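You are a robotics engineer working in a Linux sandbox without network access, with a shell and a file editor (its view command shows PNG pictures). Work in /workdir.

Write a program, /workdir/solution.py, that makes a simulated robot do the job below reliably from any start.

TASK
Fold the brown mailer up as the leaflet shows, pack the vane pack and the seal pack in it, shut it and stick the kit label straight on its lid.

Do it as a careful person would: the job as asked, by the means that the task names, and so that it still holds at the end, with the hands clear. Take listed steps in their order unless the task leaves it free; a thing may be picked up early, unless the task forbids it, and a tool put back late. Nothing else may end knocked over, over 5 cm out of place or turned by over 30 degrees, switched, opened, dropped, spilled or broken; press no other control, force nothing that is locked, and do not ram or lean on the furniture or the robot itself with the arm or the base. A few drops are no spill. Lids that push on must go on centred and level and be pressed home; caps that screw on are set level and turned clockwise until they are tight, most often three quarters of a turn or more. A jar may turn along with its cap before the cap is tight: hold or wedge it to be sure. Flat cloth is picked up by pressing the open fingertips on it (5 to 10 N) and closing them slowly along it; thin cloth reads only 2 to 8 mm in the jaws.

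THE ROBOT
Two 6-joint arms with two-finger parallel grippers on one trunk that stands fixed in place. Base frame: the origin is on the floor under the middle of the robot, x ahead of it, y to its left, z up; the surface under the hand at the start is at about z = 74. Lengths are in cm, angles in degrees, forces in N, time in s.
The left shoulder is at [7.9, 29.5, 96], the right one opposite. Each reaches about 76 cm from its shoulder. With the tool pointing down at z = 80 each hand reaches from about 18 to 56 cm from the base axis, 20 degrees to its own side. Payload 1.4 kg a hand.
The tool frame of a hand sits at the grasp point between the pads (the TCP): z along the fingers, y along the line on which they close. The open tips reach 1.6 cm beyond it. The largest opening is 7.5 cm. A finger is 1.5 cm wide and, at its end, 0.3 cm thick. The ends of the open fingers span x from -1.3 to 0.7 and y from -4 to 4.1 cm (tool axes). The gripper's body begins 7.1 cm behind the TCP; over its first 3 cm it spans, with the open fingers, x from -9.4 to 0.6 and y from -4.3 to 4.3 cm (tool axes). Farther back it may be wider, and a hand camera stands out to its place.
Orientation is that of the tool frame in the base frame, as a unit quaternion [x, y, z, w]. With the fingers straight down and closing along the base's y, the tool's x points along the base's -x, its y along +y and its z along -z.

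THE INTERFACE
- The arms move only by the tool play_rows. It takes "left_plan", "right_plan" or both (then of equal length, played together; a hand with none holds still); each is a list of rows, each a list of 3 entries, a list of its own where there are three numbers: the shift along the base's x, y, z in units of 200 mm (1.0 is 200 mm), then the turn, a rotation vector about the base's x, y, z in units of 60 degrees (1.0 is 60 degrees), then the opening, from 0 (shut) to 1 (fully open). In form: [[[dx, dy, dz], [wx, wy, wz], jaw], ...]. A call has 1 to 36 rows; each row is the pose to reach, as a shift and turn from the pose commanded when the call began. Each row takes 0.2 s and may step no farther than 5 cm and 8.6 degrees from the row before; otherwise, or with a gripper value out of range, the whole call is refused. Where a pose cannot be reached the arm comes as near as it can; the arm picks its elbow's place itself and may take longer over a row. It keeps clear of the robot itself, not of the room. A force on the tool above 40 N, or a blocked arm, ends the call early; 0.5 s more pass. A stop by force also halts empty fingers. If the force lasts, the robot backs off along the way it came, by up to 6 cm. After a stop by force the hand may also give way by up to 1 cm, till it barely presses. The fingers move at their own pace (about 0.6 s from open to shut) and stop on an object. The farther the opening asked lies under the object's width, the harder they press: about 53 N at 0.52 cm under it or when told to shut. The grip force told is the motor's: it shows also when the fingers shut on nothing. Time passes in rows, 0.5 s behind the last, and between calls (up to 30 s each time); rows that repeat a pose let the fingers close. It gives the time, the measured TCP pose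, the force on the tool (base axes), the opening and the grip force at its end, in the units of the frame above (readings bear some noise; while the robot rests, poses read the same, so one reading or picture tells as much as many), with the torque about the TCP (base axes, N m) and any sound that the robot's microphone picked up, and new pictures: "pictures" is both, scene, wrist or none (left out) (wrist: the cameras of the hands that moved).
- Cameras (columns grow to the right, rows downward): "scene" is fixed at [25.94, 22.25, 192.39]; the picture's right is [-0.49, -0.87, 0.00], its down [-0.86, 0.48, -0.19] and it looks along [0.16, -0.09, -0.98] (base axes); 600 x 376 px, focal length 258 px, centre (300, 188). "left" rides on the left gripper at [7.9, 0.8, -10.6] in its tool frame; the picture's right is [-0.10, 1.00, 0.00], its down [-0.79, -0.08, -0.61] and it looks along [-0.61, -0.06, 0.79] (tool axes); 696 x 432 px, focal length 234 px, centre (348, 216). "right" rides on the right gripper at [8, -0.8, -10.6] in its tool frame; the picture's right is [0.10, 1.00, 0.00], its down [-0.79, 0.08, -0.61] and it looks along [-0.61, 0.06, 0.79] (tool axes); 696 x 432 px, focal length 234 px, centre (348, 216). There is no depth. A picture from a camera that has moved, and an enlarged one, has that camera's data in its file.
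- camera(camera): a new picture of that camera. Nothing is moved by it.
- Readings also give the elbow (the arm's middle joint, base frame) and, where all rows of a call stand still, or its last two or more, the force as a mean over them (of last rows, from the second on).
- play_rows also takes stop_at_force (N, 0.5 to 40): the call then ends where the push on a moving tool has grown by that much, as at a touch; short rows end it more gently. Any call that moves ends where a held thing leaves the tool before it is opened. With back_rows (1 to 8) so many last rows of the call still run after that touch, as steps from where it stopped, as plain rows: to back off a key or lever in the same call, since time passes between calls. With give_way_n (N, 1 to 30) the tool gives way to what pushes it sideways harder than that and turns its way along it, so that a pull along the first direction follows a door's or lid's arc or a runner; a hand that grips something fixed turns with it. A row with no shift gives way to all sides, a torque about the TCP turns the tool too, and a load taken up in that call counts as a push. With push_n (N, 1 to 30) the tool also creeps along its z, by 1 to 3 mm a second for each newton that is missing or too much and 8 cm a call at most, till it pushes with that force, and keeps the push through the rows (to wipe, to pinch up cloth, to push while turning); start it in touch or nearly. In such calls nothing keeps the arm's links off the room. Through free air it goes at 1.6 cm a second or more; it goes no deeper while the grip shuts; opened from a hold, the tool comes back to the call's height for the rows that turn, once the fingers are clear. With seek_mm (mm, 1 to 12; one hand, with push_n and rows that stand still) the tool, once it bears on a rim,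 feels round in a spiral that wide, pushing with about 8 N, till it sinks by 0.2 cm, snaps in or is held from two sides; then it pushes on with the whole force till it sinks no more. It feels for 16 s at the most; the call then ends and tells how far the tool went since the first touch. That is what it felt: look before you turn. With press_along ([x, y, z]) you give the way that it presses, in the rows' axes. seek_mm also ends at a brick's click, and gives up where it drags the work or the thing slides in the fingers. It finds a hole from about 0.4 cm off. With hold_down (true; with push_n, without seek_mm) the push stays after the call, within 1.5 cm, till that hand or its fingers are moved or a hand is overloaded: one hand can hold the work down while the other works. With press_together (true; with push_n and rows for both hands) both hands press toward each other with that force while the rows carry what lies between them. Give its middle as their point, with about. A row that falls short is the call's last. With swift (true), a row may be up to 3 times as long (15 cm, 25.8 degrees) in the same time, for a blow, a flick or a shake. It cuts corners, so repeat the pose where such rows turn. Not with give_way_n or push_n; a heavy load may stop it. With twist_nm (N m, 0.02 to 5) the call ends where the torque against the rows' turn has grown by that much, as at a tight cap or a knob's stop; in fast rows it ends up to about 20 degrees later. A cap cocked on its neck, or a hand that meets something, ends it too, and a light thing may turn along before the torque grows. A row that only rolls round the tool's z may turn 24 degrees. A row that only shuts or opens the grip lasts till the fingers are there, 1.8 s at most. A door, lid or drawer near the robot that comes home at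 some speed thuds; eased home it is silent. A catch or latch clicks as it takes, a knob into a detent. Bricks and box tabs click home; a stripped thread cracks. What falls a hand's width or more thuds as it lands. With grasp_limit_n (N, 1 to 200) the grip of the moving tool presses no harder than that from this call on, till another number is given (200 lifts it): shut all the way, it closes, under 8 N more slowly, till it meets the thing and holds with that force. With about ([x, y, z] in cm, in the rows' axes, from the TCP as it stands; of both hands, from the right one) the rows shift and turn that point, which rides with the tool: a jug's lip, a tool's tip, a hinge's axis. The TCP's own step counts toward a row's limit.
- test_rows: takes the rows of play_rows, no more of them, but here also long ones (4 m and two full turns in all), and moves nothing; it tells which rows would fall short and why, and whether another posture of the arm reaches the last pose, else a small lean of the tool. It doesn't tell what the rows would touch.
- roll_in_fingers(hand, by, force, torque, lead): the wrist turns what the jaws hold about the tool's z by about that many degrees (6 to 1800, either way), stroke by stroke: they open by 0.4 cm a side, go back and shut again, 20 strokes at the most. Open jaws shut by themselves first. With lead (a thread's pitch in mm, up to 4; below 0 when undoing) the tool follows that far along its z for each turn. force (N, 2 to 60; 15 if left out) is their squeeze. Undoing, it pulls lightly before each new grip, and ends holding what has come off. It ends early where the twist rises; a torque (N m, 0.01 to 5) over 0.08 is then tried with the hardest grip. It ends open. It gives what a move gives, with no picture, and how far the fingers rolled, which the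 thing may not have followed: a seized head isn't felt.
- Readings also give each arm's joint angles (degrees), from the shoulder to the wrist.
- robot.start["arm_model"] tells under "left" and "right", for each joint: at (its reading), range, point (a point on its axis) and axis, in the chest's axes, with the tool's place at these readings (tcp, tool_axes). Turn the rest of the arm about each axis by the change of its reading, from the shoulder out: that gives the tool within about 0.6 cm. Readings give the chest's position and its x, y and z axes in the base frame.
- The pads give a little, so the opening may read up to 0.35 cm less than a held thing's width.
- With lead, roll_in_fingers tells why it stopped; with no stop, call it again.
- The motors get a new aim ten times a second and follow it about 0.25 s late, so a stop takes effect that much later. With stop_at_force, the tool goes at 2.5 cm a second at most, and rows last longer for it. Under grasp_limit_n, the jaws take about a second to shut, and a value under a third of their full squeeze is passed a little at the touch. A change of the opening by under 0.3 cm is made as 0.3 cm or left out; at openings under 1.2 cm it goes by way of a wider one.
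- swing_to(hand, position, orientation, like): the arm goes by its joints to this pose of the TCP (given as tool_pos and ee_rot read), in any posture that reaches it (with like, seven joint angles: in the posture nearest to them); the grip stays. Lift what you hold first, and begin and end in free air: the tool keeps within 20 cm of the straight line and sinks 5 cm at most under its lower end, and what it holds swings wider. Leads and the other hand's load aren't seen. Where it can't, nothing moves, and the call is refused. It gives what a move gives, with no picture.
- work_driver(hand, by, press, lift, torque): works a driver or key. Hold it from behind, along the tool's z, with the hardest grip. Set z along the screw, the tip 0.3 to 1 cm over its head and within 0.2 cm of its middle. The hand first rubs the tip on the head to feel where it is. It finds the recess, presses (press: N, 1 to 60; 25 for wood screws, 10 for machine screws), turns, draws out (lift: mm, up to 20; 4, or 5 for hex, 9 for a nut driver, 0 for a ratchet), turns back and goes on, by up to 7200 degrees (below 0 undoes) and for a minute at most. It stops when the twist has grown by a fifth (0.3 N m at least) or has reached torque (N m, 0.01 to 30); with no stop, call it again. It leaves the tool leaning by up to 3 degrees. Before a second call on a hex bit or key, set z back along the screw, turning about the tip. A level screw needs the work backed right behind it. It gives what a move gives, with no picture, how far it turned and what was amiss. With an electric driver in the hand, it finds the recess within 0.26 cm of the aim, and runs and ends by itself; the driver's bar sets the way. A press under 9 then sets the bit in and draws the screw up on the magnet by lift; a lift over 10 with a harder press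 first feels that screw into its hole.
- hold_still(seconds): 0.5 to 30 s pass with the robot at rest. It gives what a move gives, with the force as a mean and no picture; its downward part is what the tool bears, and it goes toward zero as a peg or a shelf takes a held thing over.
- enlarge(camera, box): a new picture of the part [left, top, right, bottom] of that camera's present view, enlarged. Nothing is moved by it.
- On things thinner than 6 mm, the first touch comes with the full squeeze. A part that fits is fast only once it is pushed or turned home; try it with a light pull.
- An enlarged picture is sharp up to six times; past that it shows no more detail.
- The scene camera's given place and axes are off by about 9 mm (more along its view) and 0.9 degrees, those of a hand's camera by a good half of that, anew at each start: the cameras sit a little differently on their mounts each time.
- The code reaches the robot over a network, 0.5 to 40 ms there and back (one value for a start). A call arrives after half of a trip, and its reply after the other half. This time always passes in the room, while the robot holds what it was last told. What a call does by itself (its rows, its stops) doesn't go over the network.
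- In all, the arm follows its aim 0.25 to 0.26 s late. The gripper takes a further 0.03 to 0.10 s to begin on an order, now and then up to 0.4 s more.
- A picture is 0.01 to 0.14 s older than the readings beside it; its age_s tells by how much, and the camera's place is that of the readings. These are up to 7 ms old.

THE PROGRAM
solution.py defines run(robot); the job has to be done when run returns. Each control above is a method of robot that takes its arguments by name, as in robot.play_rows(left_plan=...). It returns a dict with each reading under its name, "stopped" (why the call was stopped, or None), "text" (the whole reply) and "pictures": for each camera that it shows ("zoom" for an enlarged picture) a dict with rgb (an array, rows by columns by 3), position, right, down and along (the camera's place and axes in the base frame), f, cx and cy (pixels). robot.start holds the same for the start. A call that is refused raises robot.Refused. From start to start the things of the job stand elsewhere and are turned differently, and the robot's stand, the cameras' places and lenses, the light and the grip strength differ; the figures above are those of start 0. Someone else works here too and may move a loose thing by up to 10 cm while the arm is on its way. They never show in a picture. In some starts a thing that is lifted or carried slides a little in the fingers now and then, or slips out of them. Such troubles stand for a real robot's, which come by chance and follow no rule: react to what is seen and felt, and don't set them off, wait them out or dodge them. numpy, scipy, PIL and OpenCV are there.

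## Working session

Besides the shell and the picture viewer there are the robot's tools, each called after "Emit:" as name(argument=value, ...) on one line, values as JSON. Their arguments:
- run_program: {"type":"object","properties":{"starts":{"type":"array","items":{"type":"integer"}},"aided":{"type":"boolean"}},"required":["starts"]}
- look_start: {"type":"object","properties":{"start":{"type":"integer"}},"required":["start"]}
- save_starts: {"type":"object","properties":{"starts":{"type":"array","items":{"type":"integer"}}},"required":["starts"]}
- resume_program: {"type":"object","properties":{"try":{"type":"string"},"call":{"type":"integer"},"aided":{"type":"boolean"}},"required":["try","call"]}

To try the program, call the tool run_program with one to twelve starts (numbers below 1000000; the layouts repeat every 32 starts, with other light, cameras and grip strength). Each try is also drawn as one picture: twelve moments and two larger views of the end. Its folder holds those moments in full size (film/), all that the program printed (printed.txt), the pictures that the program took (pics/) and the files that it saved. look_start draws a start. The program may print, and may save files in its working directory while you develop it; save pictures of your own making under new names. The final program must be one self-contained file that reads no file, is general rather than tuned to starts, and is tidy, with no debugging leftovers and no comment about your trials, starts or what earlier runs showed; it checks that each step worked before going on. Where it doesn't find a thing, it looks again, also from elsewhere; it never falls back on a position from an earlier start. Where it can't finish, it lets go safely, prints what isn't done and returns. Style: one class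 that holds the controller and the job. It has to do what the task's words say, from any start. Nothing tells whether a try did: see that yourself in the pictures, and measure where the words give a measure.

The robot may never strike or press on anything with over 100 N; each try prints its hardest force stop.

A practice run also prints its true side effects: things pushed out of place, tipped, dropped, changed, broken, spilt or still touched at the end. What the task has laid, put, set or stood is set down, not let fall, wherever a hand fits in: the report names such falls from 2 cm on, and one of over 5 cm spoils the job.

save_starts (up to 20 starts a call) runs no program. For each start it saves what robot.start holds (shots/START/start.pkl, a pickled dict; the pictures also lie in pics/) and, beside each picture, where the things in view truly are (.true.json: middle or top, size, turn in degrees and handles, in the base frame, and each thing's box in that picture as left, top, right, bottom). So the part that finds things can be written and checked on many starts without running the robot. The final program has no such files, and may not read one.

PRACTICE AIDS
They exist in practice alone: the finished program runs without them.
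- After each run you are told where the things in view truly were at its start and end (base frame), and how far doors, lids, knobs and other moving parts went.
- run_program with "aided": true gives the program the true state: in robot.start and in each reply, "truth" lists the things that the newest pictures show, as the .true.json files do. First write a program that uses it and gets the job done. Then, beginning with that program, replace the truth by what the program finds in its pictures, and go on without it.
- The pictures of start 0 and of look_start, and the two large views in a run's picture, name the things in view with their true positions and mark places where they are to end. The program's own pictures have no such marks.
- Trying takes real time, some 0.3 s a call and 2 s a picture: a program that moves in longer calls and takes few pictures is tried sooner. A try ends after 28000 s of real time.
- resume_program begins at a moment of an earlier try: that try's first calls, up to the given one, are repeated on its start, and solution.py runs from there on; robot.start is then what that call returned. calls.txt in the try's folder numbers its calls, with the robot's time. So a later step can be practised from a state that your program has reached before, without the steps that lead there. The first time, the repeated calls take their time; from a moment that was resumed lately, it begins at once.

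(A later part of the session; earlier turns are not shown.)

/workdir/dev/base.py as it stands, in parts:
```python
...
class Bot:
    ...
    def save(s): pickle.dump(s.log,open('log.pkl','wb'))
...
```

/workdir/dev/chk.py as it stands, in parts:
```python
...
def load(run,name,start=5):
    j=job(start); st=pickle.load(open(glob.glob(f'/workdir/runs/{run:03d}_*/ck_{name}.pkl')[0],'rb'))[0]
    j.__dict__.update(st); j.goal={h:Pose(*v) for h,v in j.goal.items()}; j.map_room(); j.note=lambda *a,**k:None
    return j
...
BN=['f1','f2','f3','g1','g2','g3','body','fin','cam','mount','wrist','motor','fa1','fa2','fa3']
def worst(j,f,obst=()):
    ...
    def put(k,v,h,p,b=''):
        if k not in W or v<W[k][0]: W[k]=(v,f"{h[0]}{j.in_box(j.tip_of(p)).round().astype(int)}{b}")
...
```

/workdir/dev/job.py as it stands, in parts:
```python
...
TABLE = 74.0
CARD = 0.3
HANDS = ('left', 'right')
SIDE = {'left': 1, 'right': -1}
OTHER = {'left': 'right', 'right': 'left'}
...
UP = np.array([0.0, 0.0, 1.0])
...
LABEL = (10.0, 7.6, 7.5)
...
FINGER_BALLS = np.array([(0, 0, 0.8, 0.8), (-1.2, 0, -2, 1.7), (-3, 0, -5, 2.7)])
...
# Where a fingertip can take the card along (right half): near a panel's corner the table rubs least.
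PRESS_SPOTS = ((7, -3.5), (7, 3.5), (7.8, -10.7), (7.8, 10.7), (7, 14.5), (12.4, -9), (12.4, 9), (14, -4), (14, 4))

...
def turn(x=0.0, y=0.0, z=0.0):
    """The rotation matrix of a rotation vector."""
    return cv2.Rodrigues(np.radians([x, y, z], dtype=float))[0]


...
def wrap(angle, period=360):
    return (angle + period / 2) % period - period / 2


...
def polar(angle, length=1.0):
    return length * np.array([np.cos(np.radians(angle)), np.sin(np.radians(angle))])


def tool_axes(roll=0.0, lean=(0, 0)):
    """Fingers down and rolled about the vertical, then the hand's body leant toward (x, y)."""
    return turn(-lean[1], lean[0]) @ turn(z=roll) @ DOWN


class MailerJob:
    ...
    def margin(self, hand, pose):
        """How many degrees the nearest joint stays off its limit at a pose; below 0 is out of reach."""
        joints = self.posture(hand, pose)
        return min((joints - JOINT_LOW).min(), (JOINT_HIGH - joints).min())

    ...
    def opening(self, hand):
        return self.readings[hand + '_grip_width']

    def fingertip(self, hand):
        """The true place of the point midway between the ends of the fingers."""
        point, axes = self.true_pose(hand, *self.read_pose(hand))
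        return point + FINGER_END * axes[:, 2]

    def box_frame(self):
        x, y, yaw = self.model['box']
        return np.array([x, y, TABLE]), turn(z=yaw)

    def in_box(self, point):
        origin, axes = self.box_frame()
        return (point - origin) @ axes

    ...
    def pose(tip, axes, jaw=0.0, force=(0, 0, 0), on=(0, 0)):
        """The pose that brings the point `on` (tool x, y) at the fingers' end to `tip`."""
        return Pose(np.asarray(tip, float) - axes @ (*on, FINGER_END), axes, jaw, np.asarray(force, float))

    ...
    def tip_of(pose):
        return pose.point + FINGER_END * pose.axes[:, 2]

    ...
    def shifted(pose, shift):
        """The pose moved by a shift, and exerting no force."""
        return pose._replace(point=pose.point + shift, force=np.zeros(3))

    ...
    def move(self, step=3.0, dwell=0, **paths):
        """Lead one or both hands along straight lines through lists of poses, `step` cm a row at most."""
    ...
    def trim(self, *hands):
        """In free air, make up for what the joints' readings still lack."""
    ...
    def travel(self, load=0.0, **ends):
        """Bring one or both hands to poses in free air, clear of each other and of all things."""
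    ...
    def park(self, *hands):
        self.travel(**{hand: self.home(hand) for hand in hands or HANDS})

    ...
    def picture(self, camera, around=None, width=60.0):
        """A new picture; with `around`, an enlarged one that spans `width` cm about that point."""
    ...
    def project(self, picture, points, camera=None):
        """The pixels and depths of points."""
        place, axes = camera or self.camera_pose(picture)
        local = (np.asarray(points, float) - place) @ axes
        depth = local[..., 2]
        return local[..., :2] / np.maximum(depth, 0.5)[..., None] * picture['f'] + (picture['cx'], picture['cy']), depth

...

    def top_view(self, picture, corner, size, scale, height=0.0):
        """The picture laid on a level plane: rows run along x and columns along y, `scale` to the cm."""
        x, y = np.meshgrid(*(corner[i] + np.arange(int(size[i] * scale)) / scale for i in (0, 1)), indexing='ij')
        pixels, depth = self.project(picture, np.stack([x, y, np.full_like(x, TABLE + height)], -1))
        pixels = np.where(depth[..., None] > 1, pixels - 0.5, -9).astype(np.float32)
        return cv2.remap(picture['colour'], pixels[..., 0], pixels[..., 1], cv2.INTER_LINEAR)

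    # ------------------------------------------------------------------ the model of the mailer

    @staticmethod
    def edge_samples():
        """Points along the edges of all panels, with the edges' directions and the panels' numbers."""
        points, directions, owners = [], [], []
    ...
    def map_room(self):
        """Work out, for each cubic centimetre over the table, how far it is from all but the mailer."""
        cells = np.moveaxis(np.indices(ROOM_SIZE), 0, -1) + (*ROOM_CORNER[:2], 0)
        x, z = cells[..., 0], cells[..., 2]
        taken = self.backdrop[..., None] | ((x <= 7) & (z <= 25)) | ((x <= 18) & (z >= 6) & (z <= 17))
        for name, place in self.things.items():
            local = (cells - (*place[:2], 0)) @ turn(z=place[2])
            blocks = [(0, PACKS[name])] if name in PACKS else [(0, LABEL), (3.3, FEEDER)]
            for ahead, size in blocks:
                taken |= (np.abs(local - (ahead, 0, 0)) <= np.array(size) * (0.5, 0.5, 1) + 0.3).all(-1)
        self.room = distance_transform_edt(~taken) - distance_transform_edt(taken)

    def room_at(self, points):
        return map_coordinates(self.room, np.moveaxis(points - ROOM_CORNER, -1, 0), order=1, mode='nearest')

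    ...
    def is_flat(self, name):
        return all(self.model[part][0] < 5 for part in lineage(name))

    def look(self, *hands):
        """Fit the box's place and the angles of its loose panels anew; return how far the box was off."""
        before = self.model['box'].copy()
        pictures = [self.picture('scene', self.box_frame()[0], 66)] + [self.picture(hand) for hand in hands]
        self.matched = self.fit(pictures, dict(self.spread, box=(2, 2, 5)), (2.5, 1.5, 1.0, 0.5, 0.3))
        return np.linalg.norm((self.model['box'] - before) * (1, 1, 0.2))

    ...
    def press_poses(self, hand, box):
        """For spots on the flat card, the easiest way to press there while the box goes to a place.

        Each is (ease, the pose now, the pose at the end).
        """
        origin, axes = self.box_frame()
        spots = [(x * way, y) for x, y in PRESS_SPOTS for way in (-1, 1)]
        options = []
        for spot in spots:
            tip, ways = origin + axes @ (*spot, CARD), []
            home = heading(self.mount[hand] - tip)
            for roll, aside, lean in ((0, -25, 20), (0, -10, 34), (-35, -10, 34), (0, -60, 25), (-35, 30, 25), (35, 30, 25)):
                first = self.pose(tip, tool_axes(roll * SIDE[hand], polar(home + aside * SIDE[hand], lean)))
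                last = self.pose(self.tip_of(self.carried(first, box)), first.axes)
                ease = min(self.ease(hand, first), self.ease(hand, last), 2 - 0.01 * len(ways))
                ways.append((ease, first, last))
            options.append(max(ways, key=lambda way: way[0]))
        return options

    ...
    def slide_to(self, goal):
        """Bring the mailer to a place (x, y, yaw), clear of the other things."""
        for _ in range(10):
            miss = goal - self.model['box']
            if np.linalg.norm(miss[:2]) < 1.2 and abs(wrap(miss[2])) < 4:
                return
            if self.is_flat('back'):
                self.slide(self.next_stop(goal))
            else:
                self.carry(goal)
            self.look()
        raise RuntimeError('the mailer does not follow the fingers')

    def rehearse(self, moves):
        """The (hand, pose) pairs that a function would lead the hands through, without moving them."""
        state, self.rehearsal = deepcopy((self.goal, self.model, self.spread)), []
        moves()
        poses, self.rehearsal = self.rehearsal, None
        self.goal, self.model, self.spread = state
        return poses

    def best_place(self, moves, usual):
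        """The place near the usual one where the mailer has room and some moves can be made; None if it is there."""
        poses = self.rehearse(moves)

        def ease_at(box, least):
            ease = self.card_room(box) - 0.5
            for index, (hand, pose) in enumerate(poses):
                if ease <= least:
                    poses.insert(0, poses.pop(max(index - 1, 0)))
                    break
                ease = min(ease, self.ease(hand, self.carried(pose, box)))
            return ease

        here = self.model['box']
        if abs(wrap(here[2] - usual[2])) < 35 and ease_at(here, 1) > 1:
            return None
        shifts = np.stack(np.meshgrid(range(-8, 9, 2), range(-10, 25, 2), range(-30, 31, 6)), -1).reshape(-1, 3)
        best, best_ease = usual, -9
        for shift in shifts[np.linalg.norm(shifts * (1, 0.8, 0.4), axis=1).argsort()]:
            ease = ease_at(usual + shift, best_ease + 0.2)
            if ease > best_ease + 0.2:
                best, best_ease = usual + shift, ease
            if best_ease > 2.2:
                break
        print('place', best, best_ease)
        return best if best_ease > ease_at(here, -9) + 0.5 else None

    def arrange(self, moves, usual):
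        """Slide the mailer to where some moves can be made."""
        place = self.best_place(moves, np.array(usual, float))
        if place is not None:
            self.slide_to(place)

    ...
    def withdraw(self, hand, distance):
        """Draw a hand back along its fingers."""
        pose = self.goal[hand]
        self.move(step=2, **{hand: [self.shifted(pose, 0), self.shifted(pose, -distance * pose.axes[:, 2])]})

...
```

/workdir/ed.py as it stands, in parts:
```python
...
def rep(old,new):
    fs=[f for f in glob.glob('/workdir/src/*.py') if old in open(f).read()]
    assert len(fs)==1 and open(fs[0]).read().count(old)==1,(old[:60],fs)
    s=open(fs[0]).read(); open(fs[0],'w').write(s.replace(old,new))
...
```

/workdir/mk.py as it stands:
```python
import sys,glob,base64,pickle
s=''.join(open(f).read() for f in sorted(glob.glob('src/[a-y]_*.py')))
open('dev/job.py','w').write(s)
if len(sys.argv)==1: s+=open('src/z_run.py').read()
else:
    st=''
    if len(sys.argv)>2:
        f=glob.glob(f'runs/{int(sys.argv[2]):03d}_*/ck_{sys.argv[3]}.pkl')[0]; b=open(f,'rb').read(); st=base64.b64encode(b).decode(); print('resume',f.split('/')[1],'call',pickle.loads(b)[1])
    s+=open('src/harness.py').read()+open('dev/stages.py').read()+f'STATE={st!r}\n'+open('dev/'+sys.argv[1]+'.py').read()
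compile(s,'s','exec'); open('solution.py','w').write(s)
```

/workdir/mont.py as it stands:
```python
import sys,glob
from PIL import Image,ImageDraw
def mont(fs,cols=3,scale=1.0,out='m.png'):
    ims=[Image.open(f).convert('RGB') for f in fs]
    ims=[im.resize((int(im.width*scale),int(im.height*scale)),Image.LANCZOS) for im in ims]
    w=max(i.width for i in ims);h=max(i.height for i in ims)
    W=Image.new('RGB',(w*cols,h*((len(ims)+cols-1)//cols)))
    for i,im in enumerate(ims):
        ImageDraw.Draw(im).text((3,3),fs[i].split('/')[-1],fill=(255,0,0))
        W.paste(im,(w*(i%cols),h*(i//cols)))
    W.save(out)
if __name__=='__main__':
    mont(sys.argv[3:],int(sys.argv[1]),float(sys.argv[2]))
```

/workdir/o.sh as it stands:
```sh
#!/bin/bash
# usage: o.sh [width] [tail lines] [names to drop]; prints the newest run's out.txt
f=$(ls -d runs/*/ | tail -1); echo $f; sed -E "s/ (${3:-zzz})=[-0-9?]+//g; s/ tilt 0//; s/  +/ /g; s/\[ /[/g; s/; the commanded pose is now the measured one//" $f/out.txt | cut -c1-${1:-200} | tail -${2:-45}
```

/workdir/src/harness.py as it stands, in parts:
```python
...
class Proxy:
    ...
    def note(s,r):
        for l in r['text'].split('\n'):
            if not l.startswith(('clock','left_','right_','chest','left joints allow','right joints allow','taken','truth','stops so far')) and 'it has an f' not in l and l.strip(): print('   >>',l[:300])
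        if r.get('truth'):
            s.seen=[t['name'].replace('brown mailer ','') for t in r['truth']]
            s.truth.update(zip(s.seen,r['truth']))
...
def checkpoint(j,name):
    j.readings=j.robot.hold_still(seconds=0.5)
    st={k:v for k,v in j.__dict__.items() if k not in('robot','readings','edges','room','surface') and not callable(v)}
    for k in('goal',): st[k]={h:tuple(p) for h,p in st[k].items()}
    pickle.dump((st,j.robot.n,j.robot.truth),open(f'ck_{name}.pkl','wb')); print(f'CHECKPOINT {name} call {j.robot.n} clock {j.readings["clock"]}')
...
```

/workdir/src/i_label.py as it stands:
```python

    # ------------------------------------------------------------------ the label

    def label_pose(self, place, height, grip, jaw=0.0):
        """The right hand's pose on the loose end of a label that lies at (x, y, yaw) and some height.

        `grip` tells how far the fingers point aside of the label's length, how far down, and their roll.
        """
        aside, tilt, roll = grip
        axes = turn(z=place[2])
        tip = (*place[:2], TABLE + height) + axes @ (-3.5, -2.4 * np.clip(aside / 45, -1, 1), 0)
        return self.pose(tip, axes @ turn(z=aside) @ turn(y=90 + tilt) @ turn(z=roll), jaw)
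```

```bash
cd /workdir && cat > /tmp/e.py <<'EOF'
from ed import *
rep("((x <= 18) & (z >= 6) & (z <= 17))","((x <= 17) & (np.abs(y) <= 42) & (z >= 6) & (z <= 17))")
rep("x, z = cells[..., 0], cells[..., 2]","x, y, z = np.moveaxis(cells, -1, 0)")
rep("((x <= 7) & (z <= 25))","((x <= 7) & (np.abs(y) <= 42) & (z <= 25))")
put('''
    def top_view(self, picture, corner, size, scale, height=0.0):
        """The picture laid on a plane: rows run along x and columns along y, `scale` to the cm.

        `height` is that of a level plane over the table, or a function of x and y.
        """
        x, y = np.meshgrid(*(corner[i] + np.arange(int(size[i] * scale)) / scale for i in (0, 1)), indexing='ij')
        z = height(x, y) if callable(height) else np.full_like(x, height)
        pixels, depth = self.project(picture, np.stack([x, y, TABLE + z], -1))
        pixels = np.where(depth[..., None] > 1, pixels - 0.5, -9).astype(np.float32)
        return cv2.remap(picture['colour'], pixels[..., 0], pixels[..., 1], cv2.INTER_LINEAR)
''')
rep("spots = [(x * way, y) for x, y in PRESS_SPOTS for way in (-1, 1)]","spots = [(x * way, y, z) for x, y, z in (FLAT_SPOTS if self.is_flat('back') else LID_SPOTS) for way in (-1, 1)]")
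rep("origin + axes @ (*spot, CARD), []","origin + axes @ spot, []")
rep("PRESS_SPOTS = ((7, -3.5), (7, 3.5), (7.8, -10.7), (7.8, 10.7), (7, 14.5), (12.4, -9), (12.4, 9), (14, -4), (14, 4))",
"""FLAT_SPOTS = [(x, y, CARD) for x, y in ((7, -3.5), (7, 3.5), (7.8, -10.7), (7.8, 10.7), (7, 14.5),
                                        (12.4, -9), (12.4, 9), (14, -4), (14, 4))]
LID_SPOTS = [(7, -3.5, LID_TOP), (7, 3.5, LID_TOP)]""")
rep("CARD = 0.3\n","CARD = 0.3\nLID_TOP = 6.7\n")
rep("            if self.is_flat('back'):\n","            if self.is_flat('back') or self.model['lid'][0] > 80:\n")
open('/workdir/src/i_label.py','w').write('''
    # ------------------------------------------------------------------ the label

    def label_pose(self, place, grip, shift, slope, jaw=0.0):
        """The right hand's pose on the loose end of a label that lies at (x, y, yaw).

        `grip` tells how far the fingers point aside of the label's length, and their roll. The pinched end is
        shifted, and turned by the rotation vector `slope`, in the label's axes.
        """
        aside, roll = grip
        axes = turn(z=place[2])
        tip = (*place[:2], TABLE) + axes @ np.add((-3.6, -2.4 * np.clip(aside / 45, -1, 1), 0), shift)
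        return self.pose(tip, axes @ turn(*slope) @ turn(z=aside) @ turn(y=90) @ turn(z=roll), jaw)

    def label_pick(self, place, grip, tilt, way):
        """The poses, beside the label and on it, in which the open jaws take it from the feeder."""
        slope = (*polar(grip[0] + 90, tilt), 0)
        return [self.label_pose(place, grip, (*polar(way, -back), LABEL[2] + 0.1), slope, 0.36) for back in (3.5, 0)]

    def plan_label_pick(self):
        """The flattest way in which the right hand can take the label: the arguments for label_pick."""
        place, options = self.things['label'], []
        for aside, roll, tilt in product(range(-90, 91, 15), (-90, 90), range(15, 51, 5)):
            if aside * np.sign(roll) < -45:
                continue
            for way in {0, aside, 90 * np.sign(aside) * (abs(aside) >= 45)}:
                poses = self.label_pick(place, (aside, roll), tilt, way)
                balls = [self.balls('right', pose) for pose in poses]
                ease = min(*(self.margin('right', pose) / 4 for pose in poses),
                           *((self.room_at(centres) - radii)[2 * len(FINGER_BALLS):].min() for centres, radii in balls))
                options.append((12 * min(ease, 1.5) + min(ease, 4) - tilt - 0.08 * abs(aside), (aside, roll), tilt, way))
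        return max(options)[1:]

    def pick_label(self, plan):
        """Pinch the label's loose end and peel it off the feeder."""
        beside, on = self.label_pick(self.things['label'], *plan)
        self.travel(right=beside)
        self.trim('right')
        self.move(step=1, right=on)
        self.move(dwell=4, right=on._replace(jaw=0.0))
        self.note('pinched', 'right')
        back = np.r_[polar(self.things['label'][2], -1), 0]
        self.move(step=0.8, right=[self.shifted(self.goal['right'], back + height * UP) for height in (3, 9)])

    def label_goal(self):
        """The label's place (x, y, yaw) on the lid."""
        origin, axes = self.box_frame()
        return np.r_[(origin + axes @ (2, 0.15, 0))[:2], self.model['box'][2] + 90]

    def laid(self, place, grip, slope, lift=0.0, jaw=0.0):
        """The pose that holds the label's end up, so that it slopes down to the lid with its far edge in place."""
        ahead, height = (8.6, LID_TOP + lift) - polar(-slope, 8.55)
        return self.label_pose(place, grip, (ahead, 0, height), (0, 18, 0), jaw)

    def stick_label(self, grip):
        """Lay the held label on the lid, far edge first, and hold it down while the fingers leave it."""
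        place = self.label_goal()
        self.travel(7.0, right=self.laid(place, grip, 29, 2))
        self.trim('right')
        self.note('hover', 'right')
        self.move(step=0.5, right=[self.laid(place, grip, 29)])
        self.note('touch', 'right')
        self.move(step=0.5, right=[self.laid(place, grip, slope) for slope in (22, 15, 8)])
        self.note('laid', 'right')
        self.travel(left=self.dab_pose('left', 2, 3, 3))
        self.move(step=0.6, left=[self.dab_pose('left', 2, 3), self.dab_pose('left', 2, 3, force=8)])
        self.note('held', 'right', 'left')
        loose = self.laid(place, grip, 8, 0.6, 0.2)
        self.move(dwell=3, right=loose)
        self.note('open', 'right')
        for back in (1, 2, 4):
            self.move(step=0.5, right=self.shifted(loose, -back * loose.axes[:, 2]))
            self.note(f'back {back}', 'right')
        self.move(right=self.shifted(self.goal['right'], 5 * UP))
        self.move(step=1, left=self.dab_pose('left', 2, 3, 2))

    def dab_pose(self, hand, x, y, lift=0.0, force=0.0):
        """A fingertip on or over a point of the shut lid."""
        origin, axes = self.box_frame()
        return self.pose(origin + axes @ (x, y, LID_TOP + lift), tool_axes(0, (-5, 25 * SIDE[hand])), force=-force * UP)

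    def press_label(self):
        """Press the label on all over, from its far edge to the near one."""
        for y in (4.2, 2.2, 0.2, -1.8, -3.8):
            self.move(step=0.8, left=[self.dab_pose('left', x, y, *press) for x in (2, -0.6, 4.6)
                                      for press in ((1.2, 0), (0, 0), (0, 8), (0, 8), (0, 0), (1.2, 0))])
            self.note(f'dab {y}', 'left')
        self.withdraw('left', 5)
''')
EOF
PYTHONPATH=. python /tmp/e.py; python mk.py x21 93 shut
cat > /tmp/p.py <<'EOF'
import sys; sys.path.insert(0,'/workdir/dev')
from chk import *
import time
L={0:(48.2,-28.5,-31),1:(37.8,-20.1,19),2:(36,-33.1,21),3:(29.6,-37.2,14),4:(58.9,-37.8,-5),5:(55.7,-31.2,-29),8:(37.5,-16.1,-21),9:(63,-16.5,4),12:(38.1,-24.8,5),15:(44.2,-32,0),'a':(30,-30,0),'b':(30,-37,-25),'c':(33,-20,0)}
j=load(93,'shut')
for k,pl in L.items():
    j.things['label']=np.array(pl,float); j.map_room(); t=time.time(); plan=j.plan_label_pick(); P=j.label_pick(pl,*plan)
    out=[]
    for p in P:
        c,r=j.balls('right',p); v=(j.room_at(c)-r)[6:]; out+=[round(j.margin('right',p)),round(float(v.min()),1),BN[6+v.argmin()]]
    c,r=j.balls('right',P[1]); fin=(P[1].axes@(-1,0,0))@np.r_[polar(pl[2]),0]
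    g=plan[0]; us=np.array([42,0,45-g[0]-90.]); j.model['box']=np.array([40,0,-200.])
    b=j.best_place(lambda:j.stick_label(g),us); j.model['box']=b
    print(k,pl,plan,out,'fin toward feeder',round(fin,2),round(time.time()-t,1),worst(j,lambda:j.stick_label(g)))
EOF
python /tmp/p.py
```

```text
resume 093_start5 call 516
place [ 36.  -2. -15.] -1.0598280504731814
0 (48.2, -28.5, -31) ((0, -90), 15, 0) [25, 3.1, 'fa1', 27, 5.3, 'fa1'] fin toward feeder -0.0 2.5 margin -1.5 r[ 2 -7 10] | room 0.6 r[ 2 -5  9]fa1 | table 7.2 r[ 2 -3  8]body | gap 6.0 l[2 3 7]f1/f1
place [  50.   16. -108.] 2.262366939497421
1 (37.8, -20.1, 19) ((45, 90), 15, np.int64(90)) [12, 4.5, 'cam', 12, 3.3, 'cam'] fin toward feeder 0.71 2.1 margin 8.9 r[ 7 -6  9] | room 2.4 r[ 7 -6  9]fa1 | table 4.7 r[ 4 -3  8]fin | gap 2.7 l[2 3 7]f1/f1
place [  50.   16. -108.] 2.262366939497421
2 (36, -33.1, 21) ((45, 90), 20, 45) [5, 3.4, 'cam', 14, 2.4, 'cam'] fin toward feeder 0.71 2.1 margin 8.9 r[ 7 -6  9] | room 2.4 r[ 7 -6  9]fa1 | table 4.7 r[ 4 -3  8]fin | gap 2.7 l[2 3 7]f1/f1
place [  50.   16. -108.] 2.262366939497421
3 (29.6, -37.2, 14) ((45, 90), 20, 0) [7, 2.5, 'cam', 10, 1.6, 'cam'] fin toward feeder 0.71 2.2 margin 8.9 r[ 7 -6  9] | room 2.4 r[ 7 -6  9]fa1 | table 4.7 r[ 4 -3  8]fin | gap 2.7 l[2 3 7]f1/f1
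place [ 50.  24. -90.] -0.5765454456055986
4 (58.9, -37.8, -5) ((15, 90), 15, 15) [18, 7.7, 'fa1', 23, 5.9, 'body'] fin toward feeder 0.26 2.4 margin 5.1 r[ 4 -7 10] | room -1.5 l[2 3 9]motor | table 6.5 r[ 3 -3  8]fin | gap 2.3 r[ 3 -3  8]cam/cam
place [ 36.  -2. -15.] -1.0598280504731814
5 (55.7, -31.2, -29) ((0, -90), 15, 0) [26, 8.7, 'fa1', 27, 5.9, 'body'] fin toward feeder -0.0 2.4 margin -1.5 r[ 2 -7 10] | room 0.6 r[ 2 -5  9]fa1 | table 7.2 r[ 2 -3  8]body | gap 6.0 l[2 3 7]f1/f1
place [  50.   24. -135.] 2.986082355905031
8 (37.5, -16.1, -21) ((90, 90), 15, 90) [12, 0.8, 'cam', 15, 2.1, 'cam'] fin toward feeder 1.0 2.3 margin 9.0 r[ 8 -3  8] | room 1.4 l[ 2  3 10]motor | table 1.5 r[ 4 -3  8]wrist | gap 0.9 l[2 3 7]f2/f1
place [ 36.  -2. -15.] -1.0598280504731814
9 (63, -16.5, 4) ((0, -90), 15, 0) [20, 9.4, 'fa2', 26, 6.3, 'body'] fin toward feeder 0.0 2.5 margin -1.5 r[ 2 -7 10] | room 0.6 r[ 2 -5  9]fa1 | table 7.2 r[ 2 -3  8]body | gap 6.0 l[2 3 7]f1/f1
place [  50.   16. -111.] 2.6611834458677825
12 (38.1, -24.8, 5) ((60, 90), 15, np.int64(90)) [15, 3.3, 'cam', 13, 3.0, 'cam'] fin toward feeder 0.87 2.0 margin 8.0 r[ 8 -5  9] | room 4.1 r[ 8 -5  9]fa2 | table 3.6 r[ 4 -3  8]fin | gap 2.5 l[2 3 7]f2/f1
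place [40. 12. 30.] 2.2079380438957563
15 (44.2, -32, 0) ((-45, -90), 15, np.int64(-90)) [16, 7.1, 'cam', 19, 5.7, 'body'] fin toward feeder 0.71 2.1 margin 6.6 r[-3 -6  9] | room 3.9 r[-3 -6  9]fa1 | table 4.7 r[ 0 -3  8]fin | gap 7.5 l[2 3 7]f1/f1
place [  50.   18. -111.] 2.3412416702184706
a (30, -30, 0) ((90, 90), 15, 0) [0, -0.3, 'cam', -3, 0.1, 'cam'] fin toward feeder 1.0 2.9 margin 7.0 r[ 8 -3  8] | room 4.3 l[ 2  3 10]motor | table 1.5 r[ 4 -3  8]wrist | gap 2.3 l[2 3 7]f1/f1
place [44. 22. 42.] 2.2937013212332524
b (30, -37, -25) ((-75, -90), 30, -75) [9, 2.8, 'cam', 16, 2.2, 'cam'] fin toward feeder 0.97 2.3 margin 11.0 r[-4 -4  9] | room 2.8 r[-4 -4  9]fa2 | table 2.6 r[ 0 -3  8]fin | gap 7.2 l[2 3 7]f1/f2
place [  50.   22. -117.] 2.5933443235999887
c (33, -20, 0) ((90, 90), 15, 90) [7, 1.9, 'cam', 16, 1.9, 'cam'] fin toward feeder 1.0 2.3 margin 8.9 r[ 8 -3  8] | room 1.2 l[2 3 7]motor | table 1.5 r[ 4 -3  8]wrist | gap 1.9 l[2 3 7]f2/f1
```

```bash
cd /workdir && cat > /tmp/e.py <<'EOF'
from ed import *
rep("aside * np.sign(roll) < -45","aside * np.sign(roll) > 45")
EOF
PYTHONPATH=. python /tmp/e.py; python mk.py x21 93 shut
cat > /tmp/p.py <<'EOF'
import sys; sys.path.insert(0,'/workdir/dev')
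from chk import *
import time
L={0:(48.2,-28.5,-31),1:(37.8,-20.1,19),2:(36,-33.1,21),3:(29.6,-37.2,14),4:(58.9,-37.8,-5),5:(55.7,-31.2,-29),8:(37.5,-16.1,-21),9:(63,-16.5,4),12:(38.1,-24.8,5),15:(44.2,-32,0),'a':(30,-30,0),'b':(30,-37,-25),'c':(33,-20,0)}
j=load(93,'shut')
for k,pl in L.items():
    j.things['label']=np.array(pl,float); j.map_room(); t=time.time(); plan=j.plan_label_pick(); P=j.label_pick(pl,*plan)
    out=[]
    for p in P:
        c,r=j.balls('right',p); v=(j.room_at(c)-r)[6:]; out+=[round(j.margin('right',p)),round(float(v.min()),1),BN[6+v.argmin()]]
    print(k,pl,plan,out)
j.things['label']=np.array((50,-35,0),float); j.map_room()
for beta in (18,28):
  for g in ((0,90),(0,-90),(45,90),(45,-90),(-45,90),(-45,-90),(90,-90),(-90,90)):
    row=[]
    for xy in ((40,0),(42,10),(46,6)):
        e=[]
        for h in range(15,136,15):
            j.model['box']=np.array([*xy,h-g[0]-90.]); pl=j.label_goal()
            P=[j.label_pose(pl,g,(a,0,LID_TOP+z),(0,beta,0),.2) for a,z in((1.5,7),(0,1.2))]; P.append(j.shifted(P[1],-4*P[1].axes[:,2]))
            e.append(min(j.ease('right',p) for p in P))
        row.append(' '.join(f'{max(v,-9):2.0f}' for v in e))
    print(beta,g,' | '.join(row))
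EOF
python /tmp/p.py
```

```text
resume 093_start5 call 516
0 (48.2, -28.5, -31) ((0, -90), 15, 0) [25, 3.1, 'fa1', 27, 5.3, 'fa1']
1 (37.8, -20.1, 19) ((45, 90), 15, np.int64(90)) [12, 4.5, 'cam', 12, 3.3, 'cam']
2 (36, -33.1, 21) ((45, 90), 20, 45) [5, 3.4, 'cam', 14, 2.4, 'cam']
3 (29.6, -37.2, 14) ((45, 90), 20, 0) [7, 2.5, 'cam', 10, 1.6, 'cam']
4 (58.9, -37.8, -5) ((15, 90), 15, 15) [18, 7.7, 'fa1', 23, 5.9, 'body']
5 (55.7, -31.2, -29) ((0, -90), 15, 0) [26, 8.7, 'fa1', 27, 5.9, 'body']
8 (37.5, -16.1, -21) ((-30, -90), 20, -30) [-1, -0.4, 'cam', 9, 1.8, 'cam']
9 (63, -16.5, 4) ((0, -90), 15, 0) [20, 9.4, 'fa2', 26, 6.3, 'body']
12 (38.1, -24.8, 5) ((45, 90), 15, np.int64(90)) [12, 1.8, 'cam', 14, 1.5, 'cam']
15 (44.2, -32, 0) ((-45, -90), 15, np.int64(-90)) [16, 7.1, 'cam', 19, 5.7, 'body']
a (30, -30, 0) ((90, -90), 15, 90) [-2, 1.6, 'fin', 5, -1.0, 'fin']
b (30, -37, -25) ((-75, 90), 20, -75) [5, 2.6, 'fin', 9, 1.9, 'fin']
c (33, -20, 0) ((90, -90), 15, 90) [6, 1.6, 'fin', 0, 1.6, 'fin']
18 (0, 90) -5 -5 -1  5  6  4  5 -9 -9 | -3 -2  2  8 12  8  5 -5 -9 | -2  1  5 10  7  7 -4 -8 -9
18 (0, -90) -7 -6 -5 -2  0 -9 -9 -8 -9 | -5 -4 -3  1  4 -2 -9 -9 -9 | -2 -2  0  4  2 -6 -9 -9 -9
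18 (45, 90) -8 -9 -8  1  4  0 -4 -9 -9 | -8 -6 -2  2  9  6  3 -9 -9 | -5 -2 -1  5  4  4 -4 -9 -9
18 (45, -90) -9 -8 -9 -6  2 -9 -9 -9 -9 | -8 -7 -6 -1  4  3 -9 -9 -9 | -6 -5 -2  1  7 -1 -9 -9 -9
18 (-45, 90) -7 -6 -3  3  6  3  3 -9 -9 | -6 -2  2  5 10  7  4 -6 -9 | -2  1  3  7  7  6 -4 -9 -9
18 (-45, -90) -8 -9 -8 -5 -1 -9 -9 -8 -9 | -7 -6 -3  0  2 -3 -9 -9 -9 | -3 -2  0  1  0 -6 -9 -9 -9
18 (90, -90) -9 -9 -9 -9 -9 -8 -9 -9 -9 | -9 -9 -8 -9 -8 -5 -0 -9 -9 | -7 -6 -8 -9 -7 -3 -9 -9 -9
18 (-90, 90) -9 -9 -9 -6 -1  2 -9 -9 -9 | -5 -6 -5 -2  2  6  1 -9 -9 | -6 -6 -4 -0  4  4 -0 -9 -9
28 (0, 90) -2  0  3  6  9  8  7 -7 -9 | -0  2  5  8 12 11  7 -4 -8 |  3  4  8 12 11  8 -4 -5 -9
28 (0, -90) -4 -3 -0  2 -3 -9 -9 -9 -9 | -2 -1  1  4  2 -5 -9 -9 -9 |  1  2  3  5 -0 -8 -9 -9 -9
28 (45, 90) -7 -6 -3  4  5  2 -1 -9 -9 | -5 -4  0  6 10  7  4 -8 -9 | -4 -1  4  8  5  6 -4 -9 -9
28 (45, -90) -6 -6 -4 -1  4 -9 -9 -9 -9 | -6 -4 -2  1  6  1 -9 -9 -9 | -2 -2 -0  4  7 -4 -9 -9 -9
28 (-45, 90) -3 -2 -0  5  9  6  6 -8 -9 | -1 -1  3  7 12 10  6 -4 -9 |  0  2  6 11 10  8  3 -5 -9
28 (-45, -90) -7 -6 -6 -2 -6 -9 -9 -4 -9 | -4 -6 -3  1 -2 -7 -9 -9 -9 | -2 -2  0  0 -4 -9 -9 -8 -9
28 (90, -90) -9 -9 -9 -9 -9 -8 -9 -9 -9 | -9 -9 -8 -9 -8 -4  0 -9 -9 | -7 -6 -8 -9 -6 -2 -9 -9 -9
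28 (-90, 90) -9 -9 -9 -5 -1  2 -9 -9 -9 | -5 -6 -4 -1  2  6  1 -9 -9 | -5 -5 -3 -0  4  4 -0 -9 -9
```

```bash
cd /workdir && cat > /tmp/e.py <<'EOF'
from ed import *
rep("-2.4 * np.clip(aside / 45, -1, 1)","-2.4 * np.sign(aside)")
rep("for way in {0, aside, 90 * np.sign(aside) * (abs(aside) >= 45)}:","for way in (0, 90 * np.sign(aside)):")
rep("for back in (3.5, 0)]","for back in (3.2, 0)]")
rep("(0, 18, 0), jaw)","(0, 22, 0), jaw)")
rep("self.travel(7.0, right=self.laid(place, grip, 29, 2))","self.travel(7.0, right=self.laid(place, grip, 33, 2))")
rep("right=[self.laid(place, grip, 29)])","right=[self.laid(place, grip, 33)])")
rep("for slope in (22, 15, 8)","for slope in (26, 20, 14, 9)")
rep("self.laid(place, grip, 8, 0.6, 0.2)","self.laid(place, grip, 9, 0.6, 0.2)")
rep("""        poses = self.rehearse(moves)

        def ease_at""","""        here, self.model['box'] = self.model['box'], usual
        poses = self.rehearse(moves)

        def ease_at""")
rep("""        here = self.model['box']
        if abs(wrap(here[2] - usual[2])) < 35 and ease_at(here, 1) > 1:
            return None
        shifts""","""        shifts""")
rep("""        best, best_ease = usual, -9
        for shift in shifts[np.linalg.norm(shifts * (1, 0.8, 0.4), axis=1).argsort()]:
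""","""        best, best_ease = None, ease_at(here, -9) + 0.3 if abs(wrap(here[2] - usual[2])) < 35 else -9
        for shift in shifts[np.linalg.norm(shifts * (1, 0.8, 0.4), axis=1).argsort()]:
            if best_ease > (1.3 if best is None else 2.2):
                break
""")
rep("""            if best_ease > 2.2:
                break
        print('place', best, best_ease)
        return best if best_ease > ease_at(here, -9) + 0.5 else None""","""        print('place', best, best_ease)
        self.model['box'] = here
        return best""")
EOF
PYTHONPATH=. python /tmp/e.py
cat > dev/x21.py <<'EOF'
def lab(j,tag,*hands,**k):
    if j.rehearsal is not None: return
    c=j.box_frame()[0]+(0,0,7); p=j.picture('scene',c,26); t=j.robot.truth['kit label']; b=j.robot.truth['brown mailer']; j.k=getattr(j,'k',0)+1
    Image.fromarray(p['rgb']).save(f's{j.k:02d}.png')
    rel=(np.array(t['centre'])-(*b['centre'][:2],74))@turn(z=b['yaw'])
    print(j.k,tag,'label',rel,wrap(t['yaw']-b['yaw']),t['tilt'],t['foot_top_z'],'box',b['centre'][:2],b['yaw'],*[f"{h[0]} {j.in_box(j.fingertip(h))} want {j.in_box(j.tip_of(j.goal[h]))} w {j.opening(h)}" for h in hands])
def experiment(j):
    j.look(); print(j.model['box'])
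    plan=((45,90),20,0); g=plan[0]
    j.arrange(lambda:j.stick_label(g),(43,9,72-g[0]-90)); j.park(); j.look(); j.note('arranged'); print(j.model['box']); checkpoint(j,'arranged')
    j.note=lambda *a,**k:lab(j,*a,**k)
    j.pick_label(plan); j.note('picked','right'); checkpoint(j,'picked')
    j.stick_label(g); j.park('right'); j.note('stuck'); j.press_label(); j.park(); j.note('end')
EOF
python mk.py x21 93 shut
```

```text
resume 093_start5 call 516
```

Emit:
resume_program(try="093_start5", call=516, aided=true)

```text
start 5: the program ran to its end; ended at 1065 s after 86 calls; force stops 0; side effects: none; picture: runs/096_start5/film.png
truly, at the start (base frame, cm): brown mailer middle [38.9, -1.4, 74.1], turned -93.0 degrees; vane pack middle [37.3, 35.7, 74.9], turned -81.0 degrees; brown mailer inside top [39.3, -1.4, 74.3], turned -93.0 degrees; seal pack middle [53.7, 22.4, 74.8], turned 74.0 degrees; kit label middle [55.7, -31.2, 81.5], turned -119.0 degrees; brown mailer right front ear middle [29.1, -13.2, 74.1], turned to -0.0 degrees (shut 90.0, open 0.0); brown mailer right outer wall middle [38.3, -14.4, 74.1], turned to 0.0 degrees (shut 90.0, open 0.0); brown mailer right wall top middle [38.2, -18.0, 74.1], turned to 0.0 degrees (shut 90.0, open 0.0); brown mailer front wall middle [29.6, -0.9, 74.1], turned to 0.0 degrees (shut 90.0, open 0.0); brown mailer right inner wall middle [38.0, -21.5, 74.1], turned to 0.0 degrees (shut 90.0, open 0.0); brown mailer right back ear middle [47.6, -14.0, 74.1], turned to 0.0 degrees (shut 90.0, open 0.0); brown mailer back wall middle [48.3, -1.8, 74.1], turned to -0.0 degrees (shut 90.0, open 0.0); brown mailer left front ear middle [30.2, 11.3, 74.1], turned to -0.0 degrees (shut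 90.0, open 0.0); brown mailer left outer wall middle [39.5, 11.7, 74.1], turned to 0.0 degrees (shut 90.0, open 0.0); brown mailer right lid wing middle [57.1, -13.3, 74.1], turned to 0.0 degrees (shut 90.0, open 0.0); brown mailer lid middle [57.5, -2.2, 74.1], turned to -0.0 degrees (shut 90.0, open 0.0)
truly, at the end (base frame, cm): brown mailer middle [43.3, 8.9, 74.1], turned -64.0 degrees; brown mailer inside top [43.6, 9.0, 74.3], turned -64.0 degrees; kit label middle [44.1, 7.1, 80.6], turned -64.0 degrees; brown mailer left wall top middle [39.1, 17.4, 80.7], turned to 84.9 degrees (shut 90.0, open 0.0); brown mailer left outer wall middle [39.0, 17.7, 77.4], turned to 89.6 degrees (shut 90.0, open 0.0); brown mailer left inner wall middle [39.3, 17.1, 77.5], turned to 94.4 degrees (shut 90.0, open 0.0); brown mailer left front ear middle [36.0, 15.9, 77.3], turned to 89.5 degrees (shut 90.0, open 0.0); brown mailer left lid wing middle [39.7, 16.4, 78.0], turned to 98.2 degrees (shut 90.0, open 0.0); label feeder middle [58.6, -32.8, 77.7], turned -119.0 degrees; brown mailer lid middle [43.3, 8.9, 80.4], turned to 91.1 degrees (shut 90.0, open 0.0)
truly, parts that move: brown mailer right front ear turns from 90 (shut) to 0 (open) degrees: -0 at the start, -0 to -0 on the way, -0 at the end; brown mailer right outer wall turns from 90 (shut) to 0 (open) degrees: 0 at the start, 0 to 89.6 on the way, 89.6 at the end; brown mailer right wall top turns from 90 (shut) to 0 (open) degrees: 0 at the start, 0 to 89 on the way, 88.8 at the end; brown mailer front wall turns from 90 (shut) to 0 (open) degrees: 0 at the start, 0 to 89.4 on the way, 89.2 at the end; brown mailer right inner wall turns from 90 (shut) to 0 (open) degrees: 0 at the start, 0 to 90.5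 on the way, 90.5 at the end; brown mailer right back ear turns from 90 (shut) to 0 (open) degrees: 0 at the start, 0 to 0 on the way, 0 at the end; brown mailer back wall turns from 90 (shut) to 0 (open) degrees: -0 at the start, -0 to 91.2 on the way, 91.1 at the end; brown mailer left front ear turns from 90 (shut) to 0 (open) degrees: -0 at the start, -0 to 89.6 on the way, 89.5 at the end
```

```bash
cd /workdir && ./o.sh 300 50 "flap|lw|rw"; python mont.py 4 0.6 $(ls runs/096_start5/s[01]*.png | sed -n '3,11p;17,19p')
```

```text
runs/096_start5/
[39.88 -0.07 -98.8 ]
place [43. 9. -63.] 9.775940244745902
967 #534 arranged lid=91 box [43.3, 8.8] -64.0
[42.89 8.82 -64.46]
CHECKPOINT arranged call 535 clock 967.9
1 pinched label [41.48 -6.21 8.2 ] -55.0 0 [81.5, 82.8] box [43.3, 8.8] -64.0 r [40.28 -9.73 8.21] want [40.09 -9.85 7.6 ] w 0.0
2 picked label [40.6 -7.78 14.2 ] -50.0 34 [85.1, 91.3] box [43.3, 8.8] -64.0 r [39.38 -10.44 16.51] want [39.28 -10.43 16.6 ] w 0.0
CHECKPOINT picked call 546 clock 983.1
3 hover label [2.14 0.74 10.8 ] 4.0 34 [81.9, 87.7] box [43.3, 8.8] -64.0 r [4.45 -1.87 13.4 ] want [4.4 -2.02 13.36] w 0.0
4 touch label [2.05 1. 9.2 ] 2.0 29 [80.8, 85.7] box [43.3, 8.8] -64.0 r [4.42 -1.8 11.34] want [4.4 -2.02 11.36] w 0.0
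5 laid label [1.88 0.2 7.6 ] 0.0 6 [80.8, 82.4] box [43.3, 8.8] -64.0 r [4.52 -3.02 8.11] want [4.4 -3.29 8.04] w 0.0
6 held label [1.88 0.2 7.5 ] 0.0 9 [80.6, 82.4] box [43.3, 8.8] -64.0 r [4.45 -3.05 8.14] want [4.4 -3.29 8.04] w 0.0 l [1.91 2.69 6.4 ] want [2. 3. 6.7] w 0.0
7 open label [1.88 0.2 7.5 ] 0.0 10 [80.6, 82.5] box [43.3, 8.8] -64.0 r [4.51 -3.02 8.86] want [4.4 -3.29 8.64] w 1.5
8 back 1 label [1.92 0.06 7.4 ] 0.0 8 [80.6, 82.2] box [43.3, 8.8] -64.0 r [5.17 -3.76 8.82] want [5.11 -3.95 8.9 ] w 1.52
9 back 2 label [1.92 0.06 6.9 ] 0.0 7 [80.6, 81.3] box [43.3, 8.8] -64.0 r [5.88 -4.46 9.18] want [5.81 -4.61 9.17] w 1.52
10 back 4 label [1.92 0.06 6.8 ] 0.0 5 [80.6, 81.0] box [43.3, 8.8] -64.0 r [7.24 -5.86 9.53] want [7.23 -5.92 9.7 ] w 1.52
11 stuck label [1.92 0.06 6.6 ] 0.0 2 [80.4, 80.8] box [43.3, 8.8] -64.0
12 dab 4.2 label [1.92 0.06 6.6 ] 0.0 2 [80.4, 80.8] box [43.3, 8.8] -64.0 l [4.39 3.9 7.37] want [4.6 4.2 7.9] w 0.0
13 dab 2.2 label [1.92 0.06 6.6 ] 0.0 2 [80.4, 80.8] box [43.3, 8.8] -64.0 l [4.47 1.95 7.42] want [4.6 2.2 7.9] w 0.0
14 dab 0.2 label [1.92 0.06 6.6 ] 0.0 2 [80.4, 80.8] box [43.3, 8.8] -64.0 l [4.38 -0.37 7.43] want [4.6 0.2 7.9] w 0.0
15 dab -1.8 label [1.92 0.06 6.6 ] 0.0 2 [80.4, 80.8] box [43.3, 8.8] -64.0 l [4.48 -2.14 7.36] want [4.6 -1.8 7.9] w 0.0
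16 dab -3.8 label [1.97 -0.07 6.6 ] 0.0 2 [80.4, 80.8] box [43.3, 8.9] -64.0 l [4.42 -4.16 7.54] want [4.6 -3.8 7.9] w 0.0
17 end label [1.97 -0.07 6.6 ] 0.0 2 [80.4, 80.8] box [43.3, 8.9] -64.0
real 133 cpu 8
```

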